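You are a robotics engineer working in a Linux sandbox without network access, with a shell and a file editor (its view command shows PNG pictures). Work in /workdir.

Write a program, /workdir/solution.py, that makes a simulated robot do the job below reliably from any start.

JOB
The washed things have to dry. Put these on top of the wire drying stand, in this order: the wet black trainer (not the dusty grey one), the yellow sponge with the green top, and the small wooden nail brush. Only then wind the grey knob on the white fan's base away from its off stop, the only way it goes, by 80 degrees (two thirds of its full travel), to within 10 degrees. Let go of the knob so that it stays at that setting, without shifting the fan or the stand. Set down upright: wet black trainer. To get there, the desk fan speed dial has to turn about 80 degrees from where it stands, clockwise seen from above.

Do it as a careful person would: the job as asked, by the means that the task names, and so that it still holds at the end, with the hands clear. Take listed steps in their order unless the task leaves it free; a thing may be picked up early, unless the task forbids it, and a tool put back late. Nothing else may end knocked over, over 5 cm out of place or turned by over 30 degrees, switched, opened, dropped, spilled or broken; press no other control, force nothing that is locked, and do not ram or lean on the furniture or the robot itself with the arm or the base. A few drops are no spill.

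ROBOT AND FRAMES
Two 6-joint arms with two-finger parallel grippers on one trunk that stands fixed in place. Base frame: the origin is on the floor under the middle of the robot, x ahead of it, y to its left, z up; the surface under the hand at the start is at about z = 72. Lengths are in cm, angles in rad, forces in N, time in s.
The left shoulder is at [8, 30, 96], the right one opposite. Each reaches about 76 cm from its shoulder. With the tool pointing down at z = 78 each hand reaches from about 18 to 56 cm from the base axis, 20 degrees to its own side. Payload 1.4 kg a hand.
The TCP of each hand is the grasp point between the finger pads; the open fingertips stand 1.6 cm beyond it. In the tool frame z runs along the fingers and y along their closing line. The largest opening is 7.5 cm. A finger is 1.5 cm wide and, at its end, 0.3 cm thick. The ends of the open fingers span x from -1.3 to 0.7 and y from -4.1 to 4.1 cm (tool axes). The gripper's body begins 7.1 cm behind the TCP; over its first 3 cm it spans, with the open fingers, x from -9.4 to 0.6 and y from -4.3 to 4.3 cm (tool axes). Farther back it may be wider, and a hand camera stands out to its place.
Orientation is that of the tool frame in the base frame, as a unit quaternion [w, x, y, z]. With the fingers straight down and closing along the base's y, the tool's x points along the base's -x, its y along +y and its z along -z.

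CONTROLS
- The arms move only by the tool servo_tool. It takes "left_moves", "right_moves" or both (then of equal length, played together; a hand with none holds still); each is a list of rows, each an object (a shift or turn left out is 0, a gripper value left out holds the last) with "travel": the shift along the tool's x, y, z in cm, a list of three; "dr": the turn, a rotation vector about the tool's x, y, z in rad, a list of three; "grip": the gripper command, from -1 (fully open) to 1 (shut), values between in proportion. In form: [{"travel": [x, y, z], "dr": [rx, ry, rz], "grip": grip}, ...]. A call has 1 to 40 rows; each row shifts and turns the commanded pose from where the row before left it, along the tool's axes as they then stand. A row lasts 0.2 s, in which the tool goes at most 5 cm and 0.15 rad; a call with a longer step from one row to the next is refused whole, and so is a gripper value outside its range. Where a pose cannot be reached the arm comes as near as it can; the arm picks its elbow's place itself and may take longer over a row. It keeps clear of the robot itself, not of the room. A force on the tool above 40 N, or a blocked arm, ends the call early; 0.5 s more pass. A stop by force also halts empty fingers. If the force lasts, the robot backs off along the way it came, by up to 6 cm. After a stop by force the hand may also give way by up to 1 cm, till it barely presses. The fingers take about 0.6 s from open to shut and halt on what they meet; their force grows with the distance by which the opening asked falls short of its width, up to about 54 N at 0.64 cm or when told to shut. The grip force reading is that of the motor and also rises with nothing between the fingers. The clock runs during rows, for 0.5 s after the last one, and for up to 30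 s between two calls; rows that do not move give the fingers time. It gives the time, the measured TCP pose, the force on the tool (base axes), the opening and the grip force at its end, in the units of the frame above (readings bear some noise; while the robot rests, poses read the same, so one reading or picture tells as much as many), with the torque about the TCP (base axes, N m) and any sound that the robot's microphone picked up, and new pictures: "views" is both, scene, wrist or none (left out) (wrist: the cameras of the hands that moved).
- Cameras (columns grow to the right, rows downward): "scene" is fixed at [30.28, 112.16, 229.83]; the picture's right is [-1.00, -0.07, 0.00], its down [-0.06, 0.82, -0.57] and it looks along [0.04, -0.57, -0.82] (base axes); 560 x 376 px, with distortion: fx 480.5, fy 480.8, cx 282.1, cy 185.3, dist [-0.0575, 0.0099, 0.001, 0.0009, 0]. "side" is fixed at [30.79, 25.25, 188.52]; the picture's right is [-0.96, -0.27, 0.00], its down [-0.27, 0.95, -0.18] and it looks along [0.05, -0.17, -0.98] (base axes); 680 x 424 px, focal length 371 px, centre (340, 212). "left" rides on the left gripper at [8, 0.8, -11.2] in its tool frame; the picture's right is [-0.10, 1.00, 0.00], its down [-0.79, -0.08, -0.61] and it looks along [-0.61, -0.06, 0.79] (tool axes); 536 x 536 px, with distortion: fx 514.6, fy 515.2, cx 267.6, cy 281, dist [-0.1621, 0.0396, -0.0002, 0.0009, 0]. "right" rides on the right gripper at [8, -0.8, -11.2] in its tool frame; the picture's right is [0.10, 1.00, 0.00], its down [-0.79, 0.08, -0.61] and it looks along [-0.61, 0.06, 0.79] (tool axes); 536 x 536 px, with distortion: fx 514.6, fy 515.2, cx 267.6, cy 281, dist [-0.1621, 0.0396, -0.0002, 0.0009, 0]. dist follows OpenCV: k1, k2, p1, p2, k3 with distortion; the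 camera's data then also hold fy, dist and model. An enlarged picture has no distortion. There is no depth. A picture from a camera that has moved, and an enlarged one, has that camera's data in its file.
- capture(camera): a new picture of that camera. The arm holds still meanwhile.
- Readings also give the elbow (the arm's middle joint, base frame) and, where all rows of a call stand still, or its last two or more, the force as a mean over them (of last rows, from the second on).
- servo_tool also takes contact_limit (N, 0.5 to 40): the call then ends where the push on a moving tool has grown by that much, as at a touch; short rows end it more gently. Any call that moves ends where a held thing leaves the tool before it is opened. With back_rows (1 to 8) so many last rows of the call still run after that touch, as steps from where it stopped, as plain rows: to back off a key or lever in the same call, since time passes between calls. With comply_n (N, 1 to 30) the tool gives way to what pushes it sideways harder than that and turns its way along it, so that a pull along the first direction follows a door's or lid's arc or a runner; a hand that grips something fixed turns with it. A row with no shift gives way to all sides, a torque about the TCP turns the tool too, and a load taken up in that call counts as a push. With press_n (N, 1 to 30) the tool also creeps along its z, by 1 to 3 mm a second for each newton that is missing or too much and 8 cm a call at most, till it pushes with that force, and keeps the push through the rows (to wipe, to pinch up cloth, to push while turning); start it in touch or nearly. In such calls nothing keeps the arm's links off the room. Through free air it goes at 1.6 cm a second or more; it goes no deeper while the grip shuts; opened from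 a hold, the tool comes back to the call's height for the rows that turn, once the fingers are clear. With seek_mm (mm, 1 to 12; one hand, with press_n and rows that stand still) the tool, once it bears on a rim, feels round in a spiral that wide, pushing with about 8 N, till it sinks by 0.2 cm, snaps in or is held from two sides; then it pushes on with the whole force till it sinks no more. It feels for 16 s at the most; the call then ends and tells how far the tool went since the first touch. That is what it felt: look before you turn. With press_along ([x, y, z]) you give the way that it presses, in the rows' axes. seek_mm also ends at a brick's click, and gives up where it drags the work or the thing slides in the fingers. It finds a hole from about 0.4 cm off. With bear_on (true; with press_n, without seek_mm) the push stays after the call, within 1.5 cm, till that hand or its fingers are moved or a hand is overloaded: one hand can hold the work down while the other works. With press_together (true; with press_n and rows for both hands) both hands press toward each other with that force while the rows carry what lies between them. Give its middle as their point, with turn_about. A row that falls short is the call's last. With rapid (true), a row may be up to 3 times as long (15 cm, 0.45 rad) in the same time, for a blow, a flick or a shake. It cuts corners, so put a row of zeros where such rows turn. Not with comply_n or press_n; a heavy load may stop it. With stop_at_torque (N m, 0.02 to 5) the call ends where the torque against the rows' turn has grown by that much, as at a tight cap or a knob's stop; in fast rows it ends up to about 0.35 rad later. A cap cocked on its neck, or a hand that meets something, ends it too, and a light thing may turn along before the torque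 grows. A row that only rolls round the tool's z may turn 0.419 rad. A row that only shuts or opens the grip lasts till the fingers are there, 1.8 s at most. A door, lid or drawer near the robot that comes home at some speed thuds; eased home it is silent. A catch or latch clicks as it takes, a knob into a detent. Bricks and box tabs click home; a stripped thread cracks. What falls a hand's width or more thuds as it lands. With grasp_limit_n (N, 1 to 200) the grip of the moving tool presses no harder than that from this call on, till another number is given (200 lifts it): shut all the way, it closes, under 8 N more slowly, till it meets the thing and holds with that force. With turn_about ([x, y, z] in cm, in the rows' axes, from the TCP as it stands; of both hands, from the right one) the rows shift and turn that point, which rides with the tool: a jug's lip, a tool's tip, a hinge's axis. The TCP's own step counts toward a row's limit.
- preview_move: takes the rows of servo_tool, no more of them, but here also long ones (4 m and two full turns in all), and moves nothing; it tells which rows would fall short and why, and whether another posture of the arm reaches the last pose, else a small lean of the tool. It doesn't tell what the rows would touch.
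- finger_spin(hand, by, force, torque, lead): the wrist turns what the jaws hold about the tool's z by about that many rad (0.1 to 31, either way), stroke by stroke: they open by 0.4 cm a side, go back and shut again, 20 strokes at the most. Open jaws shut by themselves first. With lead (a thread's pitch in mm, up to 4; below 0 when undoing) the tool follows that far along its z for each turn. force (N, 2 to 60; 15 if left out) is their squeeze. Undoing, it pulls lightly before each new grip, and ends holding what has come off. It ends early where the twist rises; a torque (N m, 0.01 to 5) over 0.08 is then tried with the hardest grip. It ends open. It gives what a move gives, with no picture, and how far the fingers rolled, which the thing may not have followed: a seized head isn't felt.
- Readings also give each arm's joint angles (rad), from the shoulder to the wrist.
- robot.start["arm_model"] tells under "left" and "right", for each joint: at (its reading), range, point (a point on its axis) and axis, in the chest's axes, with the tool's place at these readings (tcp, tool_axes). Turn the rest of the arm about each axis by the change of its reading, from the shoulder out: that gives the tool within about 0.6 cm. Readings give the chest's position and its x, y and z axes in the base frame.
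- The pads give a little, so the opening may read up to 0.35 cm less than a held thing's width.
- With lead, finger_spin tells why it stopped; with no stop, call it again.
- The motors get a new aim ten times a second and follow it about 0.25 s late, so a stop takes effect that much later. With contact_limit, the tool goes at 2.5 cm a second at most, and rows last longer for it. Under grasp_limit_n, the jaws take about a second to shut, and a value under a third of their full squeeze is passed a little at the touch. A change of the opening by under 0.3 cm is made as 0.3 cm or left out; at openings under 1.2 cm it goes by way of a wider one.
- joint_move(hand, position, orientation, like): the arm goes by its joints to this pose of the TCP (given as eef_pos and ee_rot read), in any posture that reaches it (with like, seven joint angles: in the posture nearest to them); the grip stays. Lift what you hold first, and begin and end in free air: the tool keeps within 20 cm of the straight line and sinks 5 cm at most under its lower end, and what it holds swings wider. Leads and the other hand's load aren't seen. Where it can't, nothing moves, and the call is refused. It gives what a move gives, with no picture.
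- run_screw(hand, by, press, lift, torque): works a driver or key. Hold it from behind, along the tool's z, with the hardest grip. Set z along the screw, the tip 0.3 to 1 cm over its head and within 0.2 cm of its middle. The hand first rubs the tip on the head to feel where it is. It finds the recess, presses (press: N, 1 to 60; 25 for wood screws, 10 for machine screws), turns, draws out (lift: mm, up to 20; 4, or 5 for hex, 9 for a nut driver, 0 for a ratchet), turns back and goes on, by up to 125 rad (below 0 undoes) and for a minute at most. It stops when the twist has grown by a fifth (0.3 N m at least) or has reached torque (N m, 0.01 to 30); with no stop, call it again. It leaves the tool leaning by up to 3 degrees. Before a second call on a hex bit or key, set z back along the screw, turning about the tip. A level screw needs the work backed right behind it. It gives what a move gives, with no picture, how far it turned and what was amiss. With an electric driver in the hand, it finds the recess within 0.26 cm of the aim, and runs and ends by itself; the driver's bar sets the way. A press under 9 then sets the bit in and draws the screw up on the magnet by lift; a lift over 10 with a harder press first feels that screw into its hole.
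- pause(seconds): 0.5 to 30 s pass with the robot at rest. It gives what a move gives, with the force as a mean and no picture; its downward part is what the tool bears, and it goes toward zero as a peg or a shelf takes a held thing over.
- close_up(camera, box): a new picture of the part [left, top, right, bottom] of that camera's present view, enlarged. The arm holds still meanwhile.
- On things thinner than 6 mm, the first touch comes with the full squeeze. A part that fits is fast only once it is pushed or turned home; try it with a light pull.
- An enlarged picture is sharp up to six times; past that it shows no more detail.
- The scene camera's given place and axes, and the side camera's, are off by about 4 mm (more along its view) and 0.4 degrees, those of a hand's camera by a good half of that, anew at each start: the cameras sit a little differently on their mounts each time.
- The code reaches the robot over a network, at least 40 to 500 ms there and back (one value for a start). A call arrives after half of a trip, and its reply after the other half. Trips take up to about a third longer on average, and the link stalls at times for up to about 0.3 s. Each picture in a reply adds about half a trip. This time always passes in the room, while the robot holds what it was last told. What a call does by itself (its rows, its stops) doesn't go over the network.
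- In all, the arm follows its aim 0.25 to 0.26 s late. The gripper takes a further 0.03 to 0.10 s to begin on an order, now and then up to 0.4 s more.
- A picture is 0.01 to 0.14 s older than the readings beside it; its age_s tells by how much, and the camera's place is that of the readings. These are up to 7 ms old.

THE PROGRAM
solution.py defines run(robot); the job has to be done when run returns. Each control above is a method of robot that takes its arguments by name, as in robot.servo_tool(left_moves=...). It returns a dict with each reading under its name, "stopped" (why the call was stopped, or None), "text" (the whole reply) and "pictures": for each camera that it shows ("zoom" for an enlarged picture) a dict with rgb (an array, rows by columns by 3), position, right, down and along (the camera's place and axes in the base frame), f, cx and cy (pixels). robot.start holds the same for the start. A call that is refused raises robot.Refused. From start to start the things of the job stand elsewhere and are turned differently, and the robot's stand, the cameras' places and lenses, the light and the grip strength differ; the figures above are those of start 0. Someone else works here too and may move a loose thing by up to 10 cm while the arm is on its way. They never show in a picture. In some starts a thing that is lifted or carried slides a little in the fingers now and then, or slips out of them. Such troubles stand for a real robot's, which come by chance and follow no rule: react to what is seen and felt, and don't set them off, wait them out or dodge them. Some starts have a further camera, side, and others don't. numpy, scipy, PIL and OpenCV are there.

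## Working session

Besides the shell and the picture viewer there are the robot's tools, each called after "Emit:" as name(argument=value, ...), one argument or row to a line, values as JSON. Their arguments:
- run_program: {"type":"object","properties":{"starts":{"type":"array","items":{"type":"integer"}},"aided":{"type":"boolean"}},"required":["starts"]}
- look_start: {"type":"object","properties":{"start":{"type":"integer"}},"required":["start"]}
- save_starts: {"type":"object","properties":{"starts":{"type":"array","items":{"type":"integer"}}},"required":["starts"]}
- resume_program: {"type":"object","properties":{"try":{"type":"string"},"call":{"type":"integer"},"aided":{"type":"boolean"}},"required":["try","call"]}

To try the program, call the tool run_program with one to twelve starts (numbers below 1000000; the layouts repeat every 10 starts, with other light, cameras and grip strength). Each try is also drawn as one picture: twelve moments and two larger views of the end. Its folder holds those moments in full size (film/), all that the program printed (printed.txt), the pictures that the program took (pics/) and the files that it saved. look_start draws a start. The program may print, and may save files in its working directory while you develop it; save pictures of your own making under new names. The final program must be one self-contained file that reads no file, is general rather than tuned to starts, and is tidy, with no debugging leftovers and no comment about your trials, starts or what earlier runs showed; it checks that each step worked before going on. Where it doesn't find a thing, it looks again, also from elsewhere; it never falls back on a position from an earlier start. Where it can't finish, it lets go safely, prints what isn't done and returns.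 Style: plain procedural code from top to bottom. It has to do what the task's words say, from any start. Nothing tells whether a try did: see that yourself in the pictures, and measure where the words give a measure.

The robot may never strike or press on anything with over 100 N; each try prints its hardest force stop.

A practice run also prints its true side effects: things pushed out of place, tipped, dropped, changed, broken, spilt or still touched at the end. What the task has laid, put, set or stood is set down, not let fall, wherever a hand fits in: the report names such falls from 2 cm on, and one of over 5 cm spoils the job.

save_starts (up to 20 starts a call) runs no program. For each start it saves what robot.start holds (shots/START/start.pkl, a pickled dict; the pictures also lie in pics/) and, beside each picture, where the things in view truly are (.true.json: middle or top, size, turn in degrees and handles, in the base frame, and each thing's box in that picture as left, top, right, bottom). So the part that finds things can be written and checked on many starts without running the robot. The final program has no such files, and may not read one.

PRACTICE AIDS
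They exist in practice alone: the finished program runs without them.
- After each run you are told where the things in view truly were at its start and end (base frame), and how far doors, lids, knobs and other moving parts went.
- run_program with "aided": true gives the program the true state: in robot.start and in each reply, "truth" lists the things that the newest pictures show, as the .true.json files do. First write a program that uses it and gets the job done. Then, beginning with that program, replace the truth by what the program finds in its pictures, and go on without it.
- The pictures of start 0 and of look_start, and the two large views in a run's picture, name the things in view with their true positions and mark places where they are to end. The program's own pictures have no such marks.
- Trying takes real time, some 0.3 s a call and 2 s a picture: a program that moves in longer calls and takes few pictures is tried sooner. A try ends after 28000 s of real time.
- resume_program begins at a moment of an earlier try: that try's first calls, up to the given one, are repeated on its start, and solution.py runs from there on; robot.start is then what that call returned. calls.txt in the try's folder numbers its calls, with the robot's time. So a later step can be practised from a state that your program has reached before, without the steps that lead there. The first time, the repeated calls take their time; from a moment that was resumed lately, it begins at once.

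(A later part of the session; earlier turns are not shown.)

Emit:
run_program(
  starts=[1030,1031,1032,1033,1034,1035,1036,1037,1038,1039],
)

```text
start 1030: the program ran to its end; ended at 286 s after 153 calls; force stops 0; side effects: none; picture: runs/103_start1030/film.png
truly, at the start (base frame, cm): wet trainer middle [39.6, 39.9, 77.5], turned -78.0 degrees; wire drying stand top [57.4, 5.8, 84.8], turned -154.0 degrees; sponge middle [38.1, -32.7, 73.6]; nail brush middle [31.5, 12.0, 73.7], turned 63.0 degrees; desk fan speed dial middle [61.3, -28.2, 76.7], turned to 0.0 degrees (shut 0.0, open 120.0); desk fan vanes middle [63.5, -30.0, 98.5], turned to -0.6 degrees (shut 0.0, open 180.0); desk fan middle [66.7, -32.6, 91.9], turned -129.0 degrees; wire drying stand middle [57.4, 5.8, 78.4], turned -154.0 degrees
truly, at the end (base frame, cm): wet trainer middle [59.6, 8.3, 90.3], turned -37.0 degrees; wire drying stand top [57.4, 5.8, 84.8], turned -153.0 degrees; sponge middle [53.5, -3.5, 86.4]; nail brush middle [44.9, 6.2, 86.5], turned 138.0 degrees; desk fan speed dial middle [61.3, -28.2, 76.7], turned to 79.5 degrees (shut 0.0, open 120.0); desk fan vanes middle [63.5, -30.0, 98.5], turned to 85155.6 degrees (shut 0.0, open 180.0)
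truly, parts that move: desk fan speed dial turns from 0 (shut) to 120 (open) degrees: 0 at the start, 0 to 79.5 on the way, 79.5 at the end; desk fan vanes turns from 0 (shut) to 180 (open) degrees: -0.6 at the start, -0.6 to 85155.6 on the way, 85155.6 at the end
Done: trainer, sponge and brush are on the stand, and the knob is set.

start 1031: the program ran to its end; ended at 321 s after 148 calls; force stops 0; side effects: none; picture: runs/103_start1031/film.png
truly, at the start (base frame, cm): wet trainer middle [33.0, 32.4, 77.5], turned -66.0 degrees; wire drying stand top [58.2, 3.7, 84.8], turned -93.0 degrees; sponge middle [34.2, -17.0, 73.6]; nail brush middle [38.3, 10.6, 73.7], turned 118.0 degrees; desk fan speed dial middle [61.3, -28.2, 76.7], turned to 0.0 degrees (shut 0.0, open 120.0); desk fan vanes middle [63.5, -30.0, 98.5], turned to -0.6 degrees (shut 0.0, open 180.0); desk fan middle [66.7, -32.6, 91.9], turned -129.0 degrees; wire drying stand middle [58.2, 3.7, 78.4], turned -93.0 degrees
truly, at the end (base frame, cm): wet trainer middle [58.7, 9.8, 90.3], turned -51.0 degrees; wire drying stand top [58.2, 3.7, 84.8], turned -93.0 degrees; sponge middle [54.0, -5.4, 86.4]; nail brush middle [51.0, 4.1, 86.5], turned 151.0 degrees; desk fan speed dial middle [61.3, -28.2, 76.7], turned to 78.7 degrees (shut 0.0, open 120.0); desk fan vanes middle [63.5, -30.0, 98.5], turned to 98507.6 degrees (shut 0.0, open 180.0)
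truly, parts that move: desk fan speed dial turns from 0 (shut) to 120 (open) degrees: 0 at the start, 0 to 78.7 on the way, 78.7 at the end; desk fan vanes turns from 0 (shut) to 180 (open) degrees: -0.6 at the start, -0.6 to 98507.6 on the way, 98507.6 at the end
Done: trainer, sponge and brush are on the stand, and the knob is set.

start 1032: the program ran to its end; ended at 323 s after 155 calls; force stops 0; side effects: none; picture: runs/103_start1032/film.png
truly, at the start (base frame, cm): wet trainer middle [42.0, 41.7, 77.5], turned -95.0 degrees; wire drying stand top [60.4, 4.9, 84.8], turned -96.0 degrees; sponge middle [46.3, -22.0, 73.6]; nail brush middle [35.2, 1.8, 73.7], turned 12.0 degrees; desk fan speed dial middle [66.3, -28.2, 76.7], turned to 0.0 degrees (shut 0.0, open 120.0); desk fan vanes middle [68.5, -30.0, 98.5], turned to -0.6 degrees (shut 0.0, open 180.0); desk fan middle [71.7, -32.6, 91.9], turned -129.0 degrees; wire drying stand middle [60.4, 4.9, 78.4], turned -96.0 degrees
truly, at the end (base frame, cm): wet trainer middle [61.1, 14.2, 90.3], turned -22.0 degrees; wire drying stand top [60.4, 4.9, 84.8], turned -96.0 degrees; sponge middle [58.7, -3.9, 86.4]; nail brush middle [54.8, 4.7, 86.5], turned -39.0 degrees; desk fan speed dial middle [66.3, -28.1, 76.7], turned to 79.0 degrees (shut 0.0, open 120.0)
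truly, parts that move: desk fan speed dial turns from 0 (shut) to 120 (open) degrees: 0 at the start, 0 to 79.1 on the way, 79 at the end; desk fan vanes turns from 0 (shut) to 180 (open) degrees: -0.6 at the start, -0.6 to 74855.3 on the way, 74855.3 at the end
Done: trainer, sponge and brush are on the stand, and the knob is set.

start 1033: the program ran to its end; ended at 271 s after 151 calls; force stops 0; side effects: none; picture: runs/103_start1033/film.png
truly, at the start (base frame, cm): wet trainer middle [49.3, 30.1, 77.5], turned 180.0 degrees; wire drying stand top [58.8, 0.8, 84.8], turned -180.0 degrees; sponge middle [33.5, -22.6, 73.6]; nail brush middle [28.6, 0.5, 73.7], turned 42.0 degrees; desk fan speed dial middle [61.3, -28.2, 76.7], turned to 0.0 degrees (shut 0.0, open 120.0); desk fan vanes middle [63.5, -30.0, 98.5], turned to -0.6 degrees (shut 0.0, open 180.0); desk fan middle [66.7, -32.6, 91.9], turned -129.0 degrees; wire drying stand middle [58.8, 0.8, 78.4], turned -180.0 degrees
truly, at the end (base frame, cm): wet trainer middle [53.7, 8.0, 90.3], turned 177.0 degrees; wire drying stand top [58.8, 0.8, 84.8], turned -180.0 degrees; sponge middle [63.6, -4.6, 86.4]; nail brush middle [49.4, -4.6, 86.5], turned 59.0 degrees; desk fan speed dial middle [61.3, -28.2, 76.7], turned to 78.9 degrees (shut 0.0, open 120.0); desk fan vanes middle [63.5, -30.0, 98.5], turned to 81293.3 degrees (shut 0.0, open 180.0)
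truly, parts that move: desk fan speed dial turns from 0 (shut) to 120 (open) degrees: 0 at the start, 0 to 78.9 on the way, 78.9 at the end; desk fan vanes turns from 0 (shut) to 180 (open) degrees: -0.6 at the start, -0.6 to 81293.3 on the way, 81293.3 at the end
Done: trainer, sponge and brush are on the stand, and the knob is set.

start 1034: the program ran to its end; ended at 362 s after 173 calls; force stops 0; side effects: none; picture: runs/103_start1034/film.png
truly, at the start (base frame, cm): wet trainer middle [32.7, 36.1, 77.5], turned 26.0 degrees; wire drying stand top [53.4, -0.4, 84.8], turned 166.0 degrees; sponge middle [29.0, -14.1, 73.6]; nail brush middle [27.9, 9.2, 73.7], turned -127.0 degrees; desk fan speed dial middle [56.3, -33.2, 76.7], turned to 0.0 degrees (shut 0.0, open 120.0); desk fan vanes middle [58.5, -35.0, 98.5], turned to -0.6 degrees (shut 0.0, open 180.0); desk fan middle [61.7, -37.6, 91.9], turned -129.0 degrees; wire drying stand middle [53.4, -0.4, 78.4], turned 166.0 degrees; desk fan cord middle [76.3, -47.8, 73.2]
truly, at the end (base frame, cm): wet trainer middle [52.9, 9.0, 90.3], turned -16.0 degrees; wire drying stand top [53.4, -0.4, 84.8], turned 166.0 degrees; sponge middle [56.8, -7.5, 86.4]; nail brush middle [45.0, -1.1, 86.5], turned -23.0 degrees; desk fan speed dial middle [56.3, -33.1, 76.7], turned to 78.7 degrees (shut 0.0, open 120.0); desk fan vanes middle [58.5, -34.9, 98.5], turned to 93595.8 degrees (shut 0.0, open 180.0); desk fan middle [61.7, -37.6, 91.9], turned -129.0 degrees
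truly, parts that move: desk fan speed dial turns from 0 (shut) to 120 (open) degrees: 0 at the start, 0 to 78.7 on the way, 78.7 at the end; desk fan vanes turns from 0 (shut) to 180 (open) degrees: -0.6 at the start, -0.6 to 93595.8 on the way, 93595.8 at the end
Done: trainer, sponge and brush are on the stand, and the knob is set.

start 1035: the program ran to its end; ended at 458 s after 214 calls; force stops 0; side effects: none; picture: runs/103_start1035/film.png
truly, at the start (base frame, cm): wet trainer middle [51.5, 33.1, 77.5], turned -178.0 degrees; wire drying stand top [53.1, 4.3, 84.8], turned -80.0 degrees; sponge middle [38.5, -26.2, 73.6]; nail brush middle [29.2, 6.0, 73.7], turned 65.0 degrees; desk fan speed dial middle [61.3, -28.2, 76.7], turned to 0.0 degrees (shut 0.0, open 120.0); desk fan vanes middle [63.5, -30.0, 98.5], turned to -0.6 degrees (shut 0.0, open 180.0); desk fan middle [66.7, -32.6, 91.9], turned -129.0 degrees; wire drying stand middle [53.1, 4.3, 78.4], turned -80.0 degrees
truly, at the end (base frame, cm): wet trainer middle [50.6, 8.9, 90.3], turned 167.0 degrees; wire drying stand top [53.1, 4.3, 84.8], turned -80.0 degrees; sponge middle [48.2, -4.0, 86.4]; nail brush middle [56.3, -5.1, 86.5], turned 35.0 degrees; desk fan speed dial middle [61.3, -28.2, 76.7], turned to 79.3 degrees (shut 0.0, open 120.0); desk fan vanes middle [63.5, -30.0, 98.5], turned to 99592.7 degrees (shut 0.0, open 180.0)
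truly, parts that move: desk fan speed dial turns from 0 (shut) to 120 (open) degrees: 0 at the start, 0 to 79.3 on the way, 79.3 at the end; desk fan vanes turns from 0 (shut) to 180 (open) degrees: -0.6 at the start, -0.6 to 99592.7 on the way, 99592.7 at the end
Done: trainer, sponge and brush are on the stand, and the knob is set.

start 1036: the program ran to its end; ended at 367 s after 178 calls; force stops 0; side effects: none; picture: runs/103_start1036/film.png
truly, at the start (base frame, cm): wet trainer middle [53.0, 39.5, 77.5], turned 133.0 degrees; wire drying stand top [49.1, 2.7, 84.8], turned 91.0 degrees; sponge middle [29.5, -24.0, 73.6]; nail brush middle [29.2, 13.4, 73.7], turned -105.0 degrees; desk fan speed dial middle [61.3, -28.2, 76.7], turned to 0.0 degrees (shut 0.0, open 120.0); desk fan vanes middle [63.5, -30.0, 98.5], turned to -0.6 degrees (shut 0.0, open 180.0); desk fan middle [66.7, -32.6, 91.9], turned -129.0 degrees; wire drying stand middle [49.1, 2.7, 78.4], turned 91.0 degrees
truly, at the end (base frame, cm): wet trainer middle [49.2, 11.5, 90.3], turned -168.0 degrees; wire drying stand top [49.1, 2.7, 84.8], turned 91.0 degrees; sponge middle [54.7, -3.5, 86.4]; nail brush middle [41.0, -3.3, 86.5], turned -107.0 degrees; desk fan speed dial middle [61.3, -28.2, 76.7], turned to 79.5 degrees (shut 0.0, open 120.0); desk fan vanes middle [63.5, -30.0, 98.5], turned to 96564.3 degrees (shut 0.0, open 180.0)
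truly, parts that move: desk fan speed dial turns from 0 (shut) to 120 (open) degrees: 0 at the start, 0 to 79.5 on the way, 79.5 at the end; desk fan vanes turns from 0 (shut) to 180 (open) degrees: -0.6 at the start, -0.6 to 96564.3 on the way, 96564.3 at the end
Done: trainer, sponge and brush are on the stand, and the knob is set.

start 1037: the program ran to its end; ended at 331 s after 172 calls; force stops 0; side effects: none; picture: runs/103_start1037/film.png
truly, at the start (base frame, cm): wet trainer middle [43.2, 36.4, 77.5], turned 170.0 degrees; wire drying stand top [58.0, 5.5, 84.8], turned 83.0 degrees; sponge middle [44.2, -23.5, 73.6]; nail brush middle [36.4, 16.0, 73.7], turned 152.0 degrees; desk fan speed dial middle [66.3, -28.2, 76.7], turned to 0.0 degrees (shut 0.0, open 120.0); desk fan vanes middle [68.5, -30.0, 98.5], turned to -0.6 degrees (shut 0.0, open 180.0); wire drying stand middle [58.0, 5.5, 78.4], turned 83.0 degrees; desk fan middle [71.7, -32.6, 91.9], turned -129.0 degrees
truly, at the end (base frame, cm): wet trainer middle [56.3, 15.6, 90.3], turned 160.0 degrees; wire drying stand top [58.0, 5.5, 84.8], turned 83.0 degrees; sponge middle [60.9, -2.4, 86.4]; nail brush middle [51.3, 5.6, 86.5], turned 156.0 degrees; desk fan speed dial middle [66.3, -28.1, 76.7], turned to 78.8 degrees (shut 0.0, open 120.0)
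truly, parts that move: desk fan speed dial turns from 0 (shut) to 120 (open) degrees: 0 at the start, 0 to 78.8 on the way, 78.8 at the end; desk fan vanes turns from 0 (shut) to 180 (open) degrees: -0.6 at the start, -0.6 to 67734.6 on the way, 67734.6 at the end
Done: trainer, sponge and brush are on the stand, and the knob is set.

start 1038: the program ran to its end; ended at 267 s after 152 calls; force stops 0; side effects: none; picture: runs/103_start1038/film.png
truly, at the start (base frame, cm): wet trainer middle [36.9, 36.9, 77.5], turned 47.0 degrees; wire drying stand top [49.9, 3.6, 84.8], turned 176.0 degrees; sponge middle [30.0, -29.0, 73.6]; nail brush middle [24.9, 5.3, 73.7], turned 91.0 degrees; desk fan speed dial middle [56.3, -28.2, 76.7], turned to 0.0 degrees (shut 0.0, open 120.0); wire drying stand middle [49.9, 3.6, 78.4], turned 176.0 degrees; desk fan vanes middle [58.5, -30.0, 98.5], turned to -0.6 degrees (shut 0.0, open 180.0); desk fan middle [61.7, -32.6, 91.9], turned -129.0 degrees
truly, at the end (base frame, cm): wet trainer middle [50.6, 10.6, 90.3], turned -16.0 degrees; wire drying stand top [49.9, 3.6, 84.8], turned 177.0 degrees; sponge middle [43.9, 2.0, 86.4]; nail brush middle [52.7, -2.1, 86.5], turned 40.0 degrees; desk fan speed dial middle [56.3, -28.2, 76.7], turned to 78.5 degrees (shut 0.0, open 120.0); desk fan vanes middle [58.5, -30.0, 98.5], turned to 99781.8 degrees (shut 0.0, open 180.0); desk fan middle [61.7, -32.6, 91.9], turned -129.0 degrees
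truly, parts that move: desk fan speed dial turns from 0 (shut) to 120 (open) degrees: 0 at the start, 0 to 78.5 on the way, 78.5 at the end; desk fan vanes turns from 0 (shut) to 180 (open) degrees: -0.6 at the start, -0.6 to 99781.8 on the way, 99781.8 at the end
Done: trainer, sponge and brush are on the stand, and the knob is set.

start 1039: the program ran to its end; ended at 297 s after 145 calls; force stops 0; side effects: none; picture: runs/103_start1039/film.png
truly, at the start (base frame, cm): wet trainer middle [46.7, 40.6, 77.5], turned -136.0 degrees; wire drying stand top [51.6, 4.8, 84.8], turned 89.0 degrees; sponge middle [28.9, -14.9, 73.6]; nail brush middle [29.2, 14.9, 73.7], turned 52.0 degrees; desk fan speed dial middle [61.3, -28.2, 76.7], turned to 0.0 degrees (shut 0.0, open 120.0); desk fan vanes middle [63.5, -30.0, 98.5], turned to -0.6 degrees (shut 0.0, open 180.0); desk fan middle [66.7, -32.6, 91.9], turned -129.0 degrees; wire drying stand middle [51.6, 4.8, 78.4], turned 89.0 degrees
truly, at the end (base frame, cm): wet trainer middle [51.5, 13.1, 90.3], turned -168.0 degrees; wire drying stand top [51.6, 4.8, 84.8], turned 89.0 degrees; sponge middle [56.8, -4.2, 86.4]; nail brush middle [43.4, -4.1, 86.5], turned 78.0 degrees; desk fan speed dial middle [61.3, -28.2, 76.7], turned to 78.9 degrees (shut 0.0, open 120.0); desk fan vanes middle [63.5, -30.0, 98.5], turned to 92273.7 degrees (shut 0.0, open 180.0)
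truly, parts that move: desk fan speed dial turns from 0 (shut) to 120 (open) degrees: 0 at the start, 0 to 78.9 on the way, 78.9 at the end; desk fan vanes turns from 0 (shut) to 180 (open) degrees: -0.6 at the start, -0.6 to 92273.7 on the way, 92273.7 at the end
Done: trainer, sponge and brush are on the stand, and the knob is set.
```

View /workdir/runs/103_start1035/film.png

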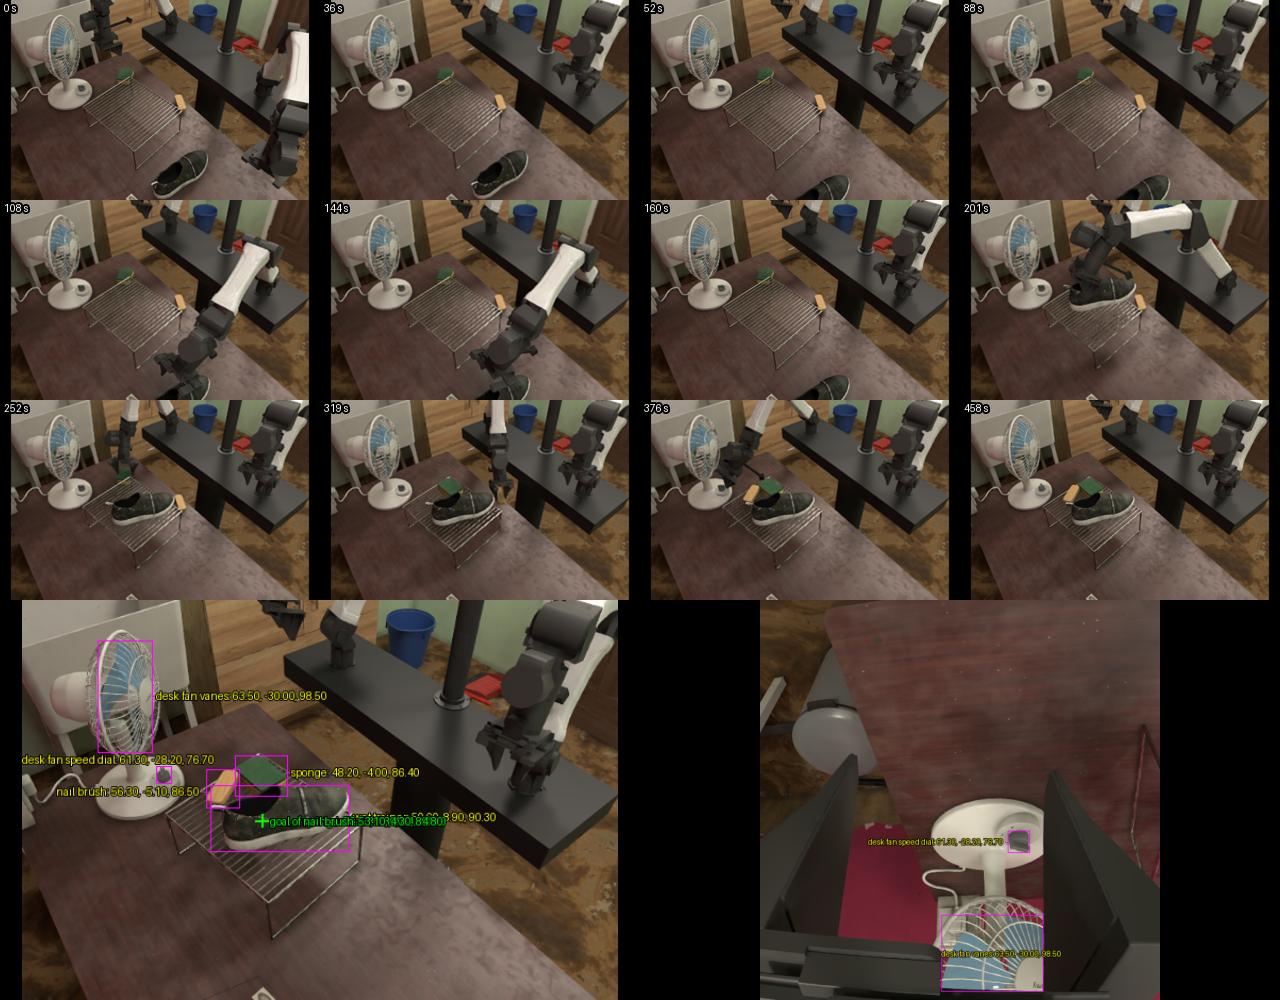

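```bash
cd /workdir; for s in 1034 1035 1036 1037; do echo "## $s"; awk '{printf "%s:%s%s ", $1,$2,substr($4,1,2)}' runs/103_start$s/calls.txt | cut -c1-2000; echo; ls runs/103_start$s/pics | grep png | sed 's/.png//' | tr '\n' ' '; echo; done
```

```text
## 1034
1:2.7se 2:5.6se 3:5.9ca 4:6.4ca 5:19.6cl 6:20.1cl 7:30.2se 8:33.1se 9:33.5ca 10:35.6se 11:36.6se 12:37.1ca 13:38.7se 14:40.8se 15:43.1se 16:46.6se 17:47.6se 18:49.6se 19:50.9se 20:53.9se 21:54.9se 22:57.6se 23:57.9ca 24:58.4ca 25:65.3cl 26:65.8cl 27:77.8se 28:80.8se 29:81.2ca 30:83.2se 31:84.3se 32:84.7ca 33:86.4se 34:88.5se 35:90.8se 36:94.0se 37:95.1se 38:97.1se 39:98.7se 40:104.3se 41:104.6cl 42:105.2cl 43:110.3se 44:112.8se 45:114.3se 46:119.1se 47:121.6se 48:122.6se 49:123.7se 50:124.7se 51:125.7se 52:127.8se 53:129.8se 54:131.1se 55:132.1se 56:134.1se 57:138.0se 58:138.4cl 59:138.9cl 60:144.6se 61:149.5se 62:149.8ca 63:152.2se 64:153.4se 65:153.8ca 66:155.2se 67:157.7se 68:158.0ca 69:161.8se 70:162.2ca 71:165.5se 72:165.9ca 73:168.6se 74:170.7se 75:172.3se 76:177.7se 77:178.9se 78:179.3cl 79:179.8cl 80:184.9se 81:187.4se 82:188.4se 83:189.5se 84:190.6se 85:191.8se 86:193.8se 87:195.0se 88:200.5se 89:202.2se 90:204.7se 91:205.0ca 92:209.3se 93:209.7cl 94:210.2cl 95:213.8se 96:219.1se 97:219.4ca 98:221.3se 99:222.6se 100:223.0ca 101:224.5se 102:226.5se 103:228.9se 104:232.2se 105:234.3se 106:235.8se 107:241.8se 108:242.9se 109:243.2cl 110:243.7cl 111:248.9se 112:251.3se 113:252.4se 114:253.4se 115:254.4se 116:256.1se 117:258.2se 118:259.3se 119:260.3se 120:261.4se 121:263.7se 122:264.0ca 123:268.6se 124:268.9cl 125:269.4cl 126:270.1cl 127:270.6cl 128:271.2cl 129:271.8cl 130:272.4cl 131:272.9cl 132:274.2se 133:278.0se 134:278.3ca 135:278.9ca 136:279.4cl 137:284.8se 138:285.1ca 139:287.6se 140:290.1se 141:291.1se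 142:291.5ca 143:292.0cl 144:294.9se 145:296.0se 146:298.8se 147:299.9se 148:303.3se 149:307.4se 150:308.7se 151:311.9se 152:314.5se 153:318.6se 154:319.8se 155:323.1se 156:325.5se 157:329.6se 158:330.8se 159:334.1se 160:335.1se 161:337.6se 162:341.6se 163:342.9se 164:343.9se 165:346.8se 166:349.4se 167:350.6se 168:353.3se 169:354.4se 170:354.8ca 171:355.4ca 172:355.9cl 173:362.1se 

000_left 000_right 000_scene 000_side 004_scene 005_side 006_zoom 008_zoom 012_left 016_left 030_scene 031_side 032_zoom 034_zoom 038_left 042_left 054_zoom 055_zoom 075_zoom 076_zoom 080_right 084_right 087_right 090_right 092_right 099_zoom 100_zoom 115_right 117_zoom 118_zoom 122_left 125_left 136_zoom 137_zoom 150_left 152_zoom 153_zoom 154_zoom 156_zoom 157_zoom 158_zoom 159_zoom 160_zoom 163_right 164_right 165_zoom 168_right 172_right 173_zoom 203_right 204_right 206_zoom 
## 1035
1:3.1se 2:6.0se 3:6.3ca 4:6.9ca 5:25.2cl 6:25.8cl 7:35.7se 8:39.8se 9:40.1ca 10:41.5se 11:43.6se 12:44.9se 13:46.0se 14:48.3se 15:52.1se 16:52.5ca 17:53.1ca 18:56.8cl 19:57.3cl 20:66.9se 21:71.2se 22:71.6ca 23:73.8se 24:74.9se 25:75.2ca 26:76.6se 27:78.7se 28:79.9se 29:81.0se 30:83.6se 31:88.2se 32:88.5ca 33:89.1ca 34:93.4cl 35:93.9cl 36:101.8se 37:106.2se 38:107.5se 39:107.9ca 40:110.1se 41:111.1se 42:111.5ca 43:112.9se 44:115.0se 45:116.2se 46:117.3se 47:119.8se 48:124.1se 49:125.2se 50:127.7se 51:128.0ca 52:132.7se 53:139.2se 54:143.6se 55:143.9ca 56:146.3se 57:147.4se 58:147.8ca 59:149.2se 60:151.3se 61:152.4se 62:155.1se 63:159.3se 64:159.8ca 65:160.3ca 66:164.9cl 67:165.5cl 68:172.0se 69:176.4se 70:177.6se 71:178.0ca 72:180.2se 73:181.2se 74:181.6ca 75:183.2se 76:185.7se 77:188.1se 78:190.9se 79:192.0se 80:194.1se 81:195.8se 82:201.1se 83:202.4se 84:202.7cl 85:203.3cl 86:208.5se 87:210.9se 88:212.0se 89:213.1se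 90:214.2se 91:215.2se 92:216.7se 93:218.8se 94:220.1se 95:221.2se 96:222.3se 97:225.0se 98:229.0se 99:229.4cl 100:229.9cl 101:234.3se 102:237.3se 103:237.7ca 104:239.7se 105:240.9se 106:241.3ca 107:242.6se 108:244.9se 109:245.3ca 110:248.4se 111:248.8ca 112:252.0se 113:252.4ca 114:255.1se 115:257.2se 116:258.9se 117:263.3se 118:263.6cl 119:264.2cl 120:269.4se 121:271.9se 122:273.0se 123:274.1se 124:275.2se 125:276.9se 126:279.0se 127:280.1se 128:285.6se 129:287.1se 130:289.4se 131:289.8ca 132:294.5se 133:294.9cl 134:295.5cl 135:298.9se 136:302.9se 137:303.2ca 138:305.6se 139:306.7se 140:307.1ca 141:309.0se 142:311.5se 143:313.9se 144:316.8se 145:318.9se 146:320.2se 147:321.9se 148:329.4se 149:329.8cl 150:330.4cl 151:335.6se 152:338.1se 153:339.2se 154:340.4se 155:341.5se 156:342.6se 157:344.3se 158:346.5se 159:347.7se 160:348.7se 161:351.4se 162:351.8ca 163:356.4se 164:356.8cl 165:357.3cl 166:358.0cl 167:358.6cl 168:359.3cl 169:359.9cl 170:360.6cl 171:361.2cl 172:362.8se 173:366.8se 174:367.9se 175:368.3ca 176:368.9ca 177:369.5cl 178:375.9se 179:376.3ca

000_left 000_right 000_scene 000_side 004_scene 005_side 006_zoom 008_zoom 012_left 021_scene 022_side 023_zoom 024_zoom 028_left 032_left 041_scene 042_side 043_zoom 044_zoom 051_left 054_left 065_left 071_left 074_left 082_scene 083_side 084_zoom 085_zoom 090_left 094_left 106_zoom 107_zoom 123_zoom 124_zoom 128_right 131_right 134_right 136_right 139_right 144_zoom 145_zoom 159_right 161_zoom 162_zoom 166_right 169_right 179_zoom 180_zoom 193_right 196_zoom 197_zoom 198_zoom 199_zoom 200_zoom 201_zoom 202_zoom 203_zoom 207_right 208_right 209_zoom 212_right 216_right 217_zoom 247_right 248_right 249_zoom 
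## 1036
1:3.1se 2:6.0se 3:6.3ca 4:6.8ca 5:23.9cl 6:24.4cl 7:37.6se 8:41.8se 9:42.1ca 10:44.2se 11:45.5se 12:45.8ca 13:47.3se 14:49.7se 15:52.0se 16:54.8se 17:56.3se 18:58.6se 19:60.2se 20:61.2se 21:62.4se 22:64.4se 23:65.5se 24:66.5se 25:69.1se 26:73.0se 27:73.3ca 28:73.8ca 29:79.5cl 30:80.0cl 31:90.6se 32:94.6se 33:94.9ca 34:97.2se 35:98.5se 36:98.8ca 37:100.4se 38:102.8se 39:105.1se 40:108.2se 41:109.2se 42:111.2se 43:112.7se 44:117.6se 45:118.7se 46:119.0cl 47:119.5cl 48:124.6se 49:127.0se 50:129.5se 51:130.5se 52:131.5se 53:132.5se 54:133.6se 55:134.8se 56:136.8se 57:137.8se 58:140.7se 59:144.9se 60:145.3cl 61:145.8cl 62:152.0se 63:155.8se 64:156.1ca 65:158.0se 66:159.1se 67:159.4ca 68:160.7se 69:162.9se 70:163.2ca 71:166.4se 72:166.7ca 73:169.8se 74:170.2ca 75:172.5se 76:174.6se 77:176.2se 78:181.3se 79:182.3se 80:182.6cl 81:183.1cl 82:188.2se 83:190.7se 84:191.7se 85:192.7se 86:193.8se 87:195.1se 88:197.3se 89:198.3se 90:199.3se 91:204.9se 92:206.4se 93:208.6se 94:208.9ca 95:213.1se 96:213.4cl 97:214.0cl 98:217.3se 99:222.8se 100:223.2ca 101:225.0se 102:226.1se 103:226.4ca 104:228.2se 105:230.2se 106:232.6se 107:235.2se 108:237.2se 109:238.4se 110:239.8se 111:244.3se 112:245.5se 113:245.8cl 114:246.3cl 115:251.4se 116:253.8se 117:254.9se 118:255.9se 119:256.9se 120:257.9se 121:259.1se 122:261.2se 123:262.2se 124:263.2se 125:265.5se 126:265.8ca 127:269.8se 128:270.2cl 129:270.6cl 130:271.3cl 131:271.8cl 132:272.4cl 133:272.9cl 134:273.5cl 135:274.0cl 136:275.6se 137:279.5se 138:279.8ca 139:280.4ca 140:280.9cl 141:287.1se 142:287.4ca 143:289.8se 144:292.2se 145:293.2se 146:294.3se 147:294.6ca 148:295.1cl 149:298.8se 150:299.8se 151:302.6se 152:305.8se 153:309.8se 154:311.0se 155:314.2se 156:315.4se 157:317.9se 158:321.9se 159:323.1se 160:326.3se 161:328.9se 162:333.0se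 163:334.2se 164:337.4se 165:338.4se 166:341.0se 167:345.1se 168:346.7se 169:347.7se 170:350.4se 171:352.8se 172:354.0se 173:357.3se 174:358.3se 175:358.6ca 176:359.2ca 177:359.7cl 178:366.6se 

000_left 000_right 000_scene 000_side 004_scene 005_side 006_zoom 008_zoom 012_left 016_left 036_scene 037_side 038_zoom 040_zoom 044_left 048_left 061_zoom 062_zoom 078_zoom 079_zoom 083_right 086_right 090_right 092_right 095_right 102_zoom 103_zoom 118_right 120_zoom 121_zoom 125_right 128_right 140_zoom 141_zoom 154_right 156_zoom 157_zoom 158_zoom 159_zoom 161_zoom 162_zoom 163_zoom 164_zoom 167_right 168_right 169_zoom 172_right 177_right 178_zoom 208_right 209_right 211_zoom 
## 1037
1:2.7se 2:5.5se 3:5.7ca 4:6.1ca 5:19.6cl 6:20.1cl 7:28.6se 8:32.0se 9:33.1se 10:33.4ca 11:35.4se 12:36.6se 13:36.8ca 14:38.2se 15:40.6se 16:42.9se 17:44.0se 18:46.8se 19:47.7se 20:49.7se 21:51.0se 22:54.1se 23:55.1se 24:59.1se 25:59.4ca 26:59.8ca 27:64.2cl 28:64.6cl 29:72.9se 30:77.1se 31:77.4ca 32:79.6se 33:80.7se 34:80.9ca 35:82.3se 36:84.7se 37:87.0se 38:89.7se 39:90.7se 40:92.4se 41:94.0se 42:98.5se 43:99.8se 44:100.8se 45:101.0cl 46:101.4cl 47:106.5se 48:108.9se 49:109.9se 50:110.8se 51:112.0se 52:113.3se 53:115.2se 54:116.4se 55:117.4se 56:120.1se 57:124.7se 58:124.9cl 59:125.2cl 60:130.4se 61:133.7se 62:133.9ca 63:135.9se 64:137.1se 65:137.3ca 66:138.6se 67:140.9se 68:141.2ca 69:144.6se 70:144.8ca 71:147.4se 72:149.1se 73:150.3se 74:151.9se 75:156.9se 76:157.1cl 77:157.5cl 78:162.5se 79:164.8se 80:165.8se 81:166.7se 82:168.3se 83:170.2se 84:171.4se 85:172.8se 86:178.2se 87:179.5se 88:182.3se 89:182.5ca 90:187.2se 91:187.4cl 92:187.8cl 93:191.1se 94:194.2se 95:194.4ca 96:196.2se 97:197.2se 98:197.4ca 99:198.8se 100:200.7se 101:203.0se 102:206.3se 103:208.2se 104:209.4se 105:210.8se 106:214.9se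 107:215.2cl 108:215.6cl 109:220.6se 110:222.9se 111:223.9se 112:224.8se 113:225.9se 114:226.8se 115:228.2se 116:230.2se 117:231.2se 118:232.1se 119:234.3se 120:234.6ca 121:238.5se 122:238.9cl 123:239.2cl 124:239.7cl 125:240.1cl 126:240.6cl 127:240.9cl 128:241.4cl 129:241.9cl 130:243.1se 131:247.3se 132:248.4se 133:248.6ca 134:249.2ca 135:249.6cl 136:255.2se 137:255.5ca 138:257.7se 139:259.8se 140:260.8se 141:261.1ca 142:261.4cl 143:264.5se 144:265.5se 145:268.2se 146:270.6se 147:274.6se 148:276.6se 149:279.7se 150:280.9se 151:283.4se 152:287.4se 153:288.5se 154:291.7se 155:292.7se 156:295.3se 157:299.2se 158:300.4se 159:303.6se 160:305.9se 161:309.9se 162:311.1se 163:312.0se 164:314.6se 165:317.1se 166:318.2se 167:320.9se 168:322.3se 169:322.6ca 170:323.1ca 171:323.5cl 172:330.5se 

000_left 000_right 000_scene 000_side 004_scene 005_side 006_zoom 008_zoom 013_left 017_left 032_scene 033_side 034_zoom 035_zoom 040_left 044_left 058_zoom 059_zoom 074_zoom 075_zoom 079_right 082_right 086_right 089_right 096_zoom 097_zoom 111_right 113_zoom 114_zoom 118_left 121_left 132_zoom 133_zoom 147_left 149_zoom 150_zoom 151_zoom 152_zoom 153_zoom 154_zoom 155_zoom 156_zoom 161_right 162_right 163_zoom 165_right 170_right 171_zoom 201_right 202_right 203_zoom 
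```

```bash
cd /workdir; cat > x_peek.py <<'E'
def run(robot):
    s = robot.start
    print({k: s.get(k) for k in ("time_s","stopped","left_eef_pos","left_grip_width","left_grip_force","left_wrist_force","sound")})
    print([(t['name'],t['centre'],t.get('tilt')) for t in s.get('truth',[]) if 'trainer' in t['name']])
E
cp x_peek.py solution.py; grep -n "#DEV" src/*.py | cut -c1-140
```

```text
src/3_vision.py:142:    view.tones = tones - reference #DEV
src/3_vision.py:143:    view.reference = reference #DEV
src/5_motion.py:29:            log('   FELL SHORT',reply['text'][:300]) #DEV
src/5_motion.py:165:        log('   along q %.2f'%quality,place[:3,3].round(1),place[:3,2].round(1),_err(name,place)) #DEV
src/6_job.py:49:    log('   centre off %.2f'%((goal - target[:3]) @ across)) #DEV
src/6_job.py:86:        log('   aside %.2f'%aside) #DEV
src/6_job.py:93:    log('   target',_st(target)) #DEV
src/6_job.py:173:        log('   on end',_st(station(world, held.hand)),'planned',_st(spot.station)) #DEV
src/6_job.py:194:                log('   loosen %.1f'%(station(world, held.hand)[2] - spot.station[2])) #DEV
src/6_job.py:298:    log('   sight',(shift@fan[:3,:3]).round(2),'dark %.2f'%grade_of(view, ["dark"])[paint(view, "profile", knob) > 0].mean(
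```

Emit:
resume_program(
  try="103_start1034",
  call=17,
  aided=true,
)

```text
start 1034: the program ran to its end; ended at 48 s after 0 calls; force stops 0; side effects: wet shoe is still touched; picture: runs/104_start1034/film.png
truly, at the start (base frame, cm): wet trainer middle [32.7, 36.1, 77.5], turned 26.0 degrees; wire drying stand top [53.4, -0.4, 84.8], turned 166.0 degrees; sponge middle [29.0, -14.1, 73.6]; nail brush middle [27.9, 9.2, 73.7], turned -127.0 degrees; desk fan speed dial middle [56.3, -33.2, 76.7], turned to 0.0 degrees (shut 0.0, open 120.0); desk fan vanes middle [58.5, -35.0, 98.5], turned to -0.6 degrees (shut 0.0, open 180.0); desk fan middle [61.7, -37.6, 91.9], turned -129.0 degrees; wire drying stand middle [53.4, -0.4, 78.4], turned 166.0 degrees; desk fan cord middle [76.3, -47.8, 73.2]
truly, at the end (base frame, cm): wet trainer middle [32.2, 37.8, 77.5], turned 40.0 degrees; wire drying stand top [53.4, -0.4, 84.8], turned 166.0 degrees; sponge middle [29.0, -14.1, 73.6]; nail brush middle [27.9, 9.2, 73.7], turned -127.0 degrees; desk fan speed dial middle [56.3, -33.2, 76.7], turned to 0.0 degrees (shut 0.0, open 120.0); desk fan vanes middle [58.5, -35.0, 98.5], turned to -0.6 degrees (shut 0.0, open 180.0); desk fan middle [61.7, -37.6, 91.9], turned -129.0 degrees
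truly, parts that move: desk fan speed dial turns from 0 (shut) to 120 (open) degrees: 0 at the start, 0 to 0 on the way, 0 at the end; desk fan vanes turns from 0 (shut) to 180 (open) degrees: -0.6 at the start, -0.6 to -0.6 on the way, -0.6 at the end
{'time_s': 47.6, 'stopped': None, 'left_eef_pos': [24.86, 34.69, 78.38], 'left_grip_width': 0.88, 'left_grip_force': 34.1, 'left_wrist_force': [0.0, -0.3, -0.1], 'sound': None}
[('wet trainer', [32.2, 37.8, 77.5], 0)]
```

Emit:
resume_program(
  try="103_start1034",
  call=18,
  aided=true,
)

```text
start 1034: the program ran to its end; ended at 50 s after 0 calls; force stops 0; side effects: wet shoe is still touched; picture: runs/105_start1034/film.png
truly, at the start (base frame, cm): wet trainer middle [32.7, 36.1, 77.5], turned 26.0 degrees; wire drying stand top [53.4, -0.4, 84.8], turned 166.0 degrees; sponge middle [29.0, -14.1, 73.6]; nail brush middle [27.9, 9.2, 73.7], turned -127.0 degrees; desk fan speed dial middle [56.3, -33.2, 76.7], turned to 0.0 degrees (shut 0.0, open 120.0); desk fan vanes middle [58.5, -35.0, 98.5], turned to -0.6 degrees (shut 0.0, open 180.0); desk fan middle [61.7, -37.6, 91.9], turned -129.0 degrees; wire drying stand middle [53.4, -0.4, 78.4], turned 166.0 degrees; desk fan cord middle [76.3, -47.8, 73.2]
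truly, at the end (base frame, cm): wet trainer middle [31.5, 37.4, 81.7], turned 40.0 degrees; wire drying stand top [53.4, -0.4, 84.8], turned 166.0 degrees; sponge middle [29.0, -14.1, 73.6]; nail brush middle [27.9, 9.2, 73.7], turned -127.0 degrees; desk fan speed dial middle [56.3, -33.2, 76.7], turned to 0.0 degrees (shut 0.0, open 120.0); desk fan vanes middle [58.5, -35.0, 98.5], turned to -0.6 degrees (shut 0.0, open 180.0); desk fan middle [61.7, -37.6, 91.9], turned -129.0 degrees
truly, parts that move: desk fan speed dial turns from 0 (shut) to 120 (open) degrees: 0 at the start, 0 to 0 on the way, 0 at the end; desk fan vanes turns from 0 (shut) to 180 (open) degrees: -0.6 at the start, -0.6 to -0.6 on the way, -0.6 at the end
{'time_s': 49.6, 'stopped': None, 'left_eef_pos': [24.24, 34.17, 82.95], 'left_grip_width': 0.88, 'left_grip_force': 34.5, 'left_wrist_force': [-0.9, -0.4, -5.1], 'sound': None}
[('wet trainer', [31.5, 37.4, 81.7], 2)]
```

Emit:
resume_program(
  try="103_start1036",
  call=18,
  aided=true,
)

```text
start 1036: the program ran to its end; ended at 59 s after 0 calls; force stops 0; side effects: wet shoe is still touched; picture: runs/106_start1036/film.png
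truly, at the start (base frame, cm): wet trainer middle [53.0, 39.5, 77.5], turned 133.0 degrees; wire drying stand top [49.1, 2.7, 84.8], turned 91.0 degrees; sponge middle [29.5, -24.0, 73.6]; nail brush middle [29.2, 13.4, 73.7], turned -105.0 degrees; desk fan speed dial middle [61.3, -28.2, 76.7], turned to 0.0 degrees (shut 0.0, open 120.0); desk fan vanes middle [63.5, -30.0, 98.5], turned to -0.6 degrees (shut 0.0, open 180.0); desk fan middle [66.7, -32.6, 91.9], turned -129.0 degrees; wire drying stand middle [49.1, 2.7, 78.4], turned 91.0 degrees
truly, at the end (base frame, cm): wet trainer middle [53.0, 39.7, 80.2], turned 127.0 degrees; wire drying stand top [49.1, 2.7, 84.8], turned 91.0 degrees; sponge middle [29.5, -24.0, 73.6]; nail brush middle [29.2, 13.4, 73.7], turned -105.0 degrees; desk fan speed dial middle [61.3, -28.2, 76.7], turned to 0.0 degrees (shut 0.0, open 120.0); wire drying stand middle [49.1, 2.7, 78.4], turned 91.0 degrees; dusty trainer middle [90.4, 42.9, 77.5], turned 25.0 degrees; insole middle [89.7, 54.0, 72.2], turned 26.0 degrees; dusty insole middle [90.7, 52.7, 72.7], turned 22.0 degrees; desk fan vanes middle [63.5, -30.0, 98.5], turned to -0.6 degrees (shut 0.0, open 180.0)
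truly, parts that move: desk fan speed dial turns from 0 (shut) to 120 (open) degrees: 0 at the start, 0 to 0 on the way, 0 at the end; desk fan vanes turns from 0 (shut) to 180 (open) degrees: -0.6 at the start, -0.6 to -0.6 on the way, -0.6 at the end
{'time_s': 58.6, 'stopped': None, 'left_eef_pos': [55.42, 32.78, 81.25], 'left_grip_width': 0.89, 'left_grip_force': 52.2, 'left_wrist_force': [9.3, 3.2, -4.9], 'sound': None}
[('wet trainer', [53.0, 39.7, 80.2], 2), ('dusty trainer', [90.4, 42.9, 77.5], 0)]
```

Emit:
resume_program(
  try="103_start1037",
  call=19,
  aided=true,
)

```text
start 1037: the program ran to its end; ended at 48 s after 0 calls; force stops 0; side effects: wet shoe is still touched; picture: runs/107_start1037/film.png
truly, at the start (base frame, cm): wet trainer middle [43.2, 36.4, 77.5], turned 170.0 degrees; wire drying stand top [58.0, 5.5, 84.8], turned 83.0 degrees; sponge middle [44.2, -23.5, 73.6]; nail brush middle [36.4, 16.0, 73.7], turned 152.0 degrees; desk fan speed dial middle [66.3, -28.2, 76.7], turned to 0.0 degrees (shut 0.0, open 120.0); desk fan vanes middle [68.5, -30.0, 98.5], turned to -0.6 degrees (shut 0.0, open 180.0); wire drying stand middle [58.0, 5.5, 78.4], turned 83.0 degrees; desk fan middle [71.7, -32.6, 91.9], turned -129.0 degrees
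truly, at the end (base frame, cm): wet trainer middle [43.4, 36.1, 77.5], turned 174.0 degrees; wire drying stand top [58.0, 5.5, 84.8], turned 83.0 degrees; sponge middle [44.2, -23.5, 73.6]; nail brush middle [36.4, 16.0, 73.7], turned 152.0 degrees; desk fan speed dial middle [66.3, -28.2, 76.7], turned to 0.0 degrees (shut 0.0, open 120.0); wire drying stand middle [58.0, 5.5, 78.4], turned 83.0 degrees
truly, parts that move: desk fan speed dial turns from 0 (shut) to 120 (open) degrees: 0 at the start, 0 to 0 on the way, 0 at the end; desk fan vanes turns from 0 (shut) to 180 (open) degrees: -0.6 at the start, -0.6 to -0.6 on the way, -0.6 at the end
{'time_s': 47.7, 'stopped': None, 'left_eef_pos': [50.46, 38.36, 78.26], 'left_grip_width': 0.7, 'left_grip_force': 42.3, 'left_wrist_force': [0.2, 0.9, 1.8], 'sound': None}
[('wet trainer', [43.4, 36.1, 77.5], 0)]
```

Emit:
resume_program(
  try="103_start1035",
  call=28,
  aided=true,
)

```text
start 1035: the program ran to its end; ended at 80 s after 0 calls; force stops 0; side effects: none; picture: runs/108_start1035/film.png
truly, at the start (base frame, cm): wet trainer middle [51.5, 33.1, 77.5], turned -178.0 degrees; wire drying stand top [53.1, 4.3, 84.8], turned -80.0 degrees; sponge middle [38.5, -26.2, 73.6]; nail brush middle [29.2, 6.0, 73.7], turned 65.0 degrees; desk fan speed dial middle [61.3, -28.2, 76.7], turned to 0.0 degrees (shut 0.0, open 120.0); desk fan vanes middle [63.5, -30.0, 98.5], turned to -0.6 degrees (shut 0.0, open 180.0); desk fan middle [66.7, -32.6, 91.9], turned -129.0 degrees; wire drying stand middle [53.1, 4.3, 78.4], turned -80.0 degrees
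truly, at the end (base frame, cm): wet trainer middle [58.2, 39.9, 77.5], turned 176.0 degrees; wire drying stand top [53.1, 4.3, 84.8], turned -80.0 degrees; sponge middle [38.5, -26.2, 73.6]; nail brush middle [29.2, 6.0, 73.7], turned 65.0 degrees; desk fan speed dial middle [61.3, -28.2, 76.7], turned to 0.0 degrees (shut 0.0, open 120.0); dusty trainer middle [90.4, 42.9, 77.5], turned 25.0 degrees; dusty insole middle [90.7, 52.7, 72.7], turned 22.0 degrees; insole middle [89.7, 54.0, 72.2], turned 26.0 degrees; wire drying stand middle [53.1, 4.3, 78.4], turned -80.0 degrees; desk fan vanes middle [63.5, -30.0, 98.5], turned to -0.6 degrees (shut 0.0, open 180.0)
truly, parts that move: desk fan speed dial turns from 0 (shut) to 120 (open) degrees: 0 at the start, 0 to 0 on the way, 0 at the end; desk fan vanes turns from 0 (shut) to 180 (open) degrees: -0.6 at the start, -0.6 to -0.6 on the way, -0.6 at the end
{'time_s': 79.9, 'stopped': None, 'left_eef_pos': [64.25, 38.01, 86.86], 'left_grip_width': 7.51, 'left_grip_force': 0.1, 'left_wrist_force': [8.2, -0.2, 0.1], 'sound': None}
[('wet trainer', [58.2, 39.9, 77.5], 0), ('dusty trainer', [90.4, 42.9, 77.5], 0)]
```

Emit:
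resume_program(
  try="103_start1034",
  call=21,
  aided=true,
)

```text
start 1034: the program ran to its end; ended at 55 s after 0 calls; force stops 0; side effects: wet shoe was dropped, not set down; wet trainer was let fall 5 cm into its place; picture: runs/109_start1034/film.png
truly, at the start (base frame, cm): wet trainer middle [32.7, 36.1, 77.5], turned 26.0 degrees; wire drying stand top [53.4, -0.4, 84.8], turned 166.0 degrees; sponge middle [29.0, -14.1, 73.6]; nail brush middle [27.9, 9.2, 73.7], turned -127.0 degrees; desk fan speed dial middle [56.3, -33.2, 76.7], turned to 0.0 degrees (shut 0.0, open 120.0); desk fan vanes middle [58.5, -35.0, 98.5], turned to -0.6 degrees (shut 0.0, open 180.0); desk fan middle [61.7, -37.6, 91.9], turned -129.0 degrees; wire drying stand middle [53.4, -0.4, 78.4], turned 166.0 degrees; desk fan cord middle [76.3, -47.8, 73.2]
truly, at the end (base frame, cm): wet trainer middle [32.5, 33.7, 77.5], turned 34.0 degrees; wire drying stand top [53.4, -0.4, 84.8], turned 166.0 degrees; sponge middle [29.0, -14.1, 73.6]; nail brush middle [27.9, 9.2, 73.7], turned -127.0 degrees; desk fan speed dial middle [56.3, -33.2, 76.7], turned to 0.0 degrees (shut 0.0, open 120.0); desk fan vanes middle [58.5, -35.0, 98.5], turned to -0.6 degrees (shut 0.0, open 180.0); wire drying stand middle [53.4, -0.4, 78.4], turned 166.0 degrees; desk fan middle [61.7, -37.6, 91.9], turned -129.0 degrees
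truly, parts that move: desk fan speed dial turns from 0 (shut) to 120 (open) degrees: 0 at the start, 0 to 0 on the way, 0 at the end; desk fan vanes turns from 0 (shut) to 180 (open) degrees: -0.6 at the start, -0.6 to -0.6 on the way, -0.6 at the end
{'time_s': 54.9, 'stopped': None, 'left_eef_pos': [30.62, 31.63, 88.36], 'left_grip_width': 0.0, 'left_grip_force': 37.9, 'left_wrist_force': [-0.9, -0.7, -0.2], 'sound': None}
[('wet trainer', [32.5, 33.7, 77.5], 0)]
```

Emit:
resume_program(
  try="103_start1037",
  call=22,
  aided=true,
)

```text
start 1037: the program ran to its end; ended at 54 s after 0 calls; force stops 0; side effects: wet shoe was dropped, not set down; wet trainer was let fall 8 cm into its place; picture: runs/110_start1037/film.png
truly, at the start (base frame, cm): wet trainer middle [43.2, 36.4, 77.5], turned 170.0 degrees; wire drying stand top [58.0, 5.5, 84.8], turned 83.0 degrees; sponge middle [44.2, -23.5, 73.6]; nail brush middle [36.4, 16.0, 73.7], turned 152.0 degrees; desk fan speed dial middle [66.3, -28.2, 76.7], turned to 0.0 degrees (shut 0.0, open 120.0); desk fan vanes middle [68.5, -30.0, 98.5], turned to -0.6 degrees (shut 0.0, open 180.0); wire drying stand middle [58.0, 5.5, 78.4], turned 83.0 degrees; desk fan middle [71.7, -32.6, 91.9], turned -129.0 degrees
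truly, at the end (base frame, cm): wet trainer middle [55.1, 31.5, 77.5], turned -180.0 degrees; wire drying stand top [58.0, 5.5, 84.8], turned 83.0 degrees; sponge middle [44.2, -23.5, 73.6]; nail brush middle [36.4, 16.0, 73.7], turned 152.0 degrees; desk fan speed dial middle [66.3, -28.2, 76.7], turned to 0.0 degrees (shut 0.0, open 120.0); wire drying stand middle [58.0, 5.5, 78.4], turned 83.0 degrees
truly, parts that move: desk fan speed dial turns from 0 (shut) to 120 (open) degrees: 0 at the start, 0 to 0 on the way, 0 at the end; desk fan vanes turns from 0 (shut) to 180 (open) degrees: -0.6 at the start, -0.6 to -0.6 on the way, -0.6 at the end
{'time_s': 54.1, 'stopped': 'stopped in row 7 (left hand): the held thing left the tool; the commanded pose is now the measured one', 'left_eef_pos': [56.51, 31.6, 96.08], 'left_grip_width': 0.0, 'left_grip_force': 38.7, 'left_wrist_force': [0.2, 0.9, 0.6], 'sound': None}
[('wet trainer', [55.1, 31.5, 77.5], 0)]
```

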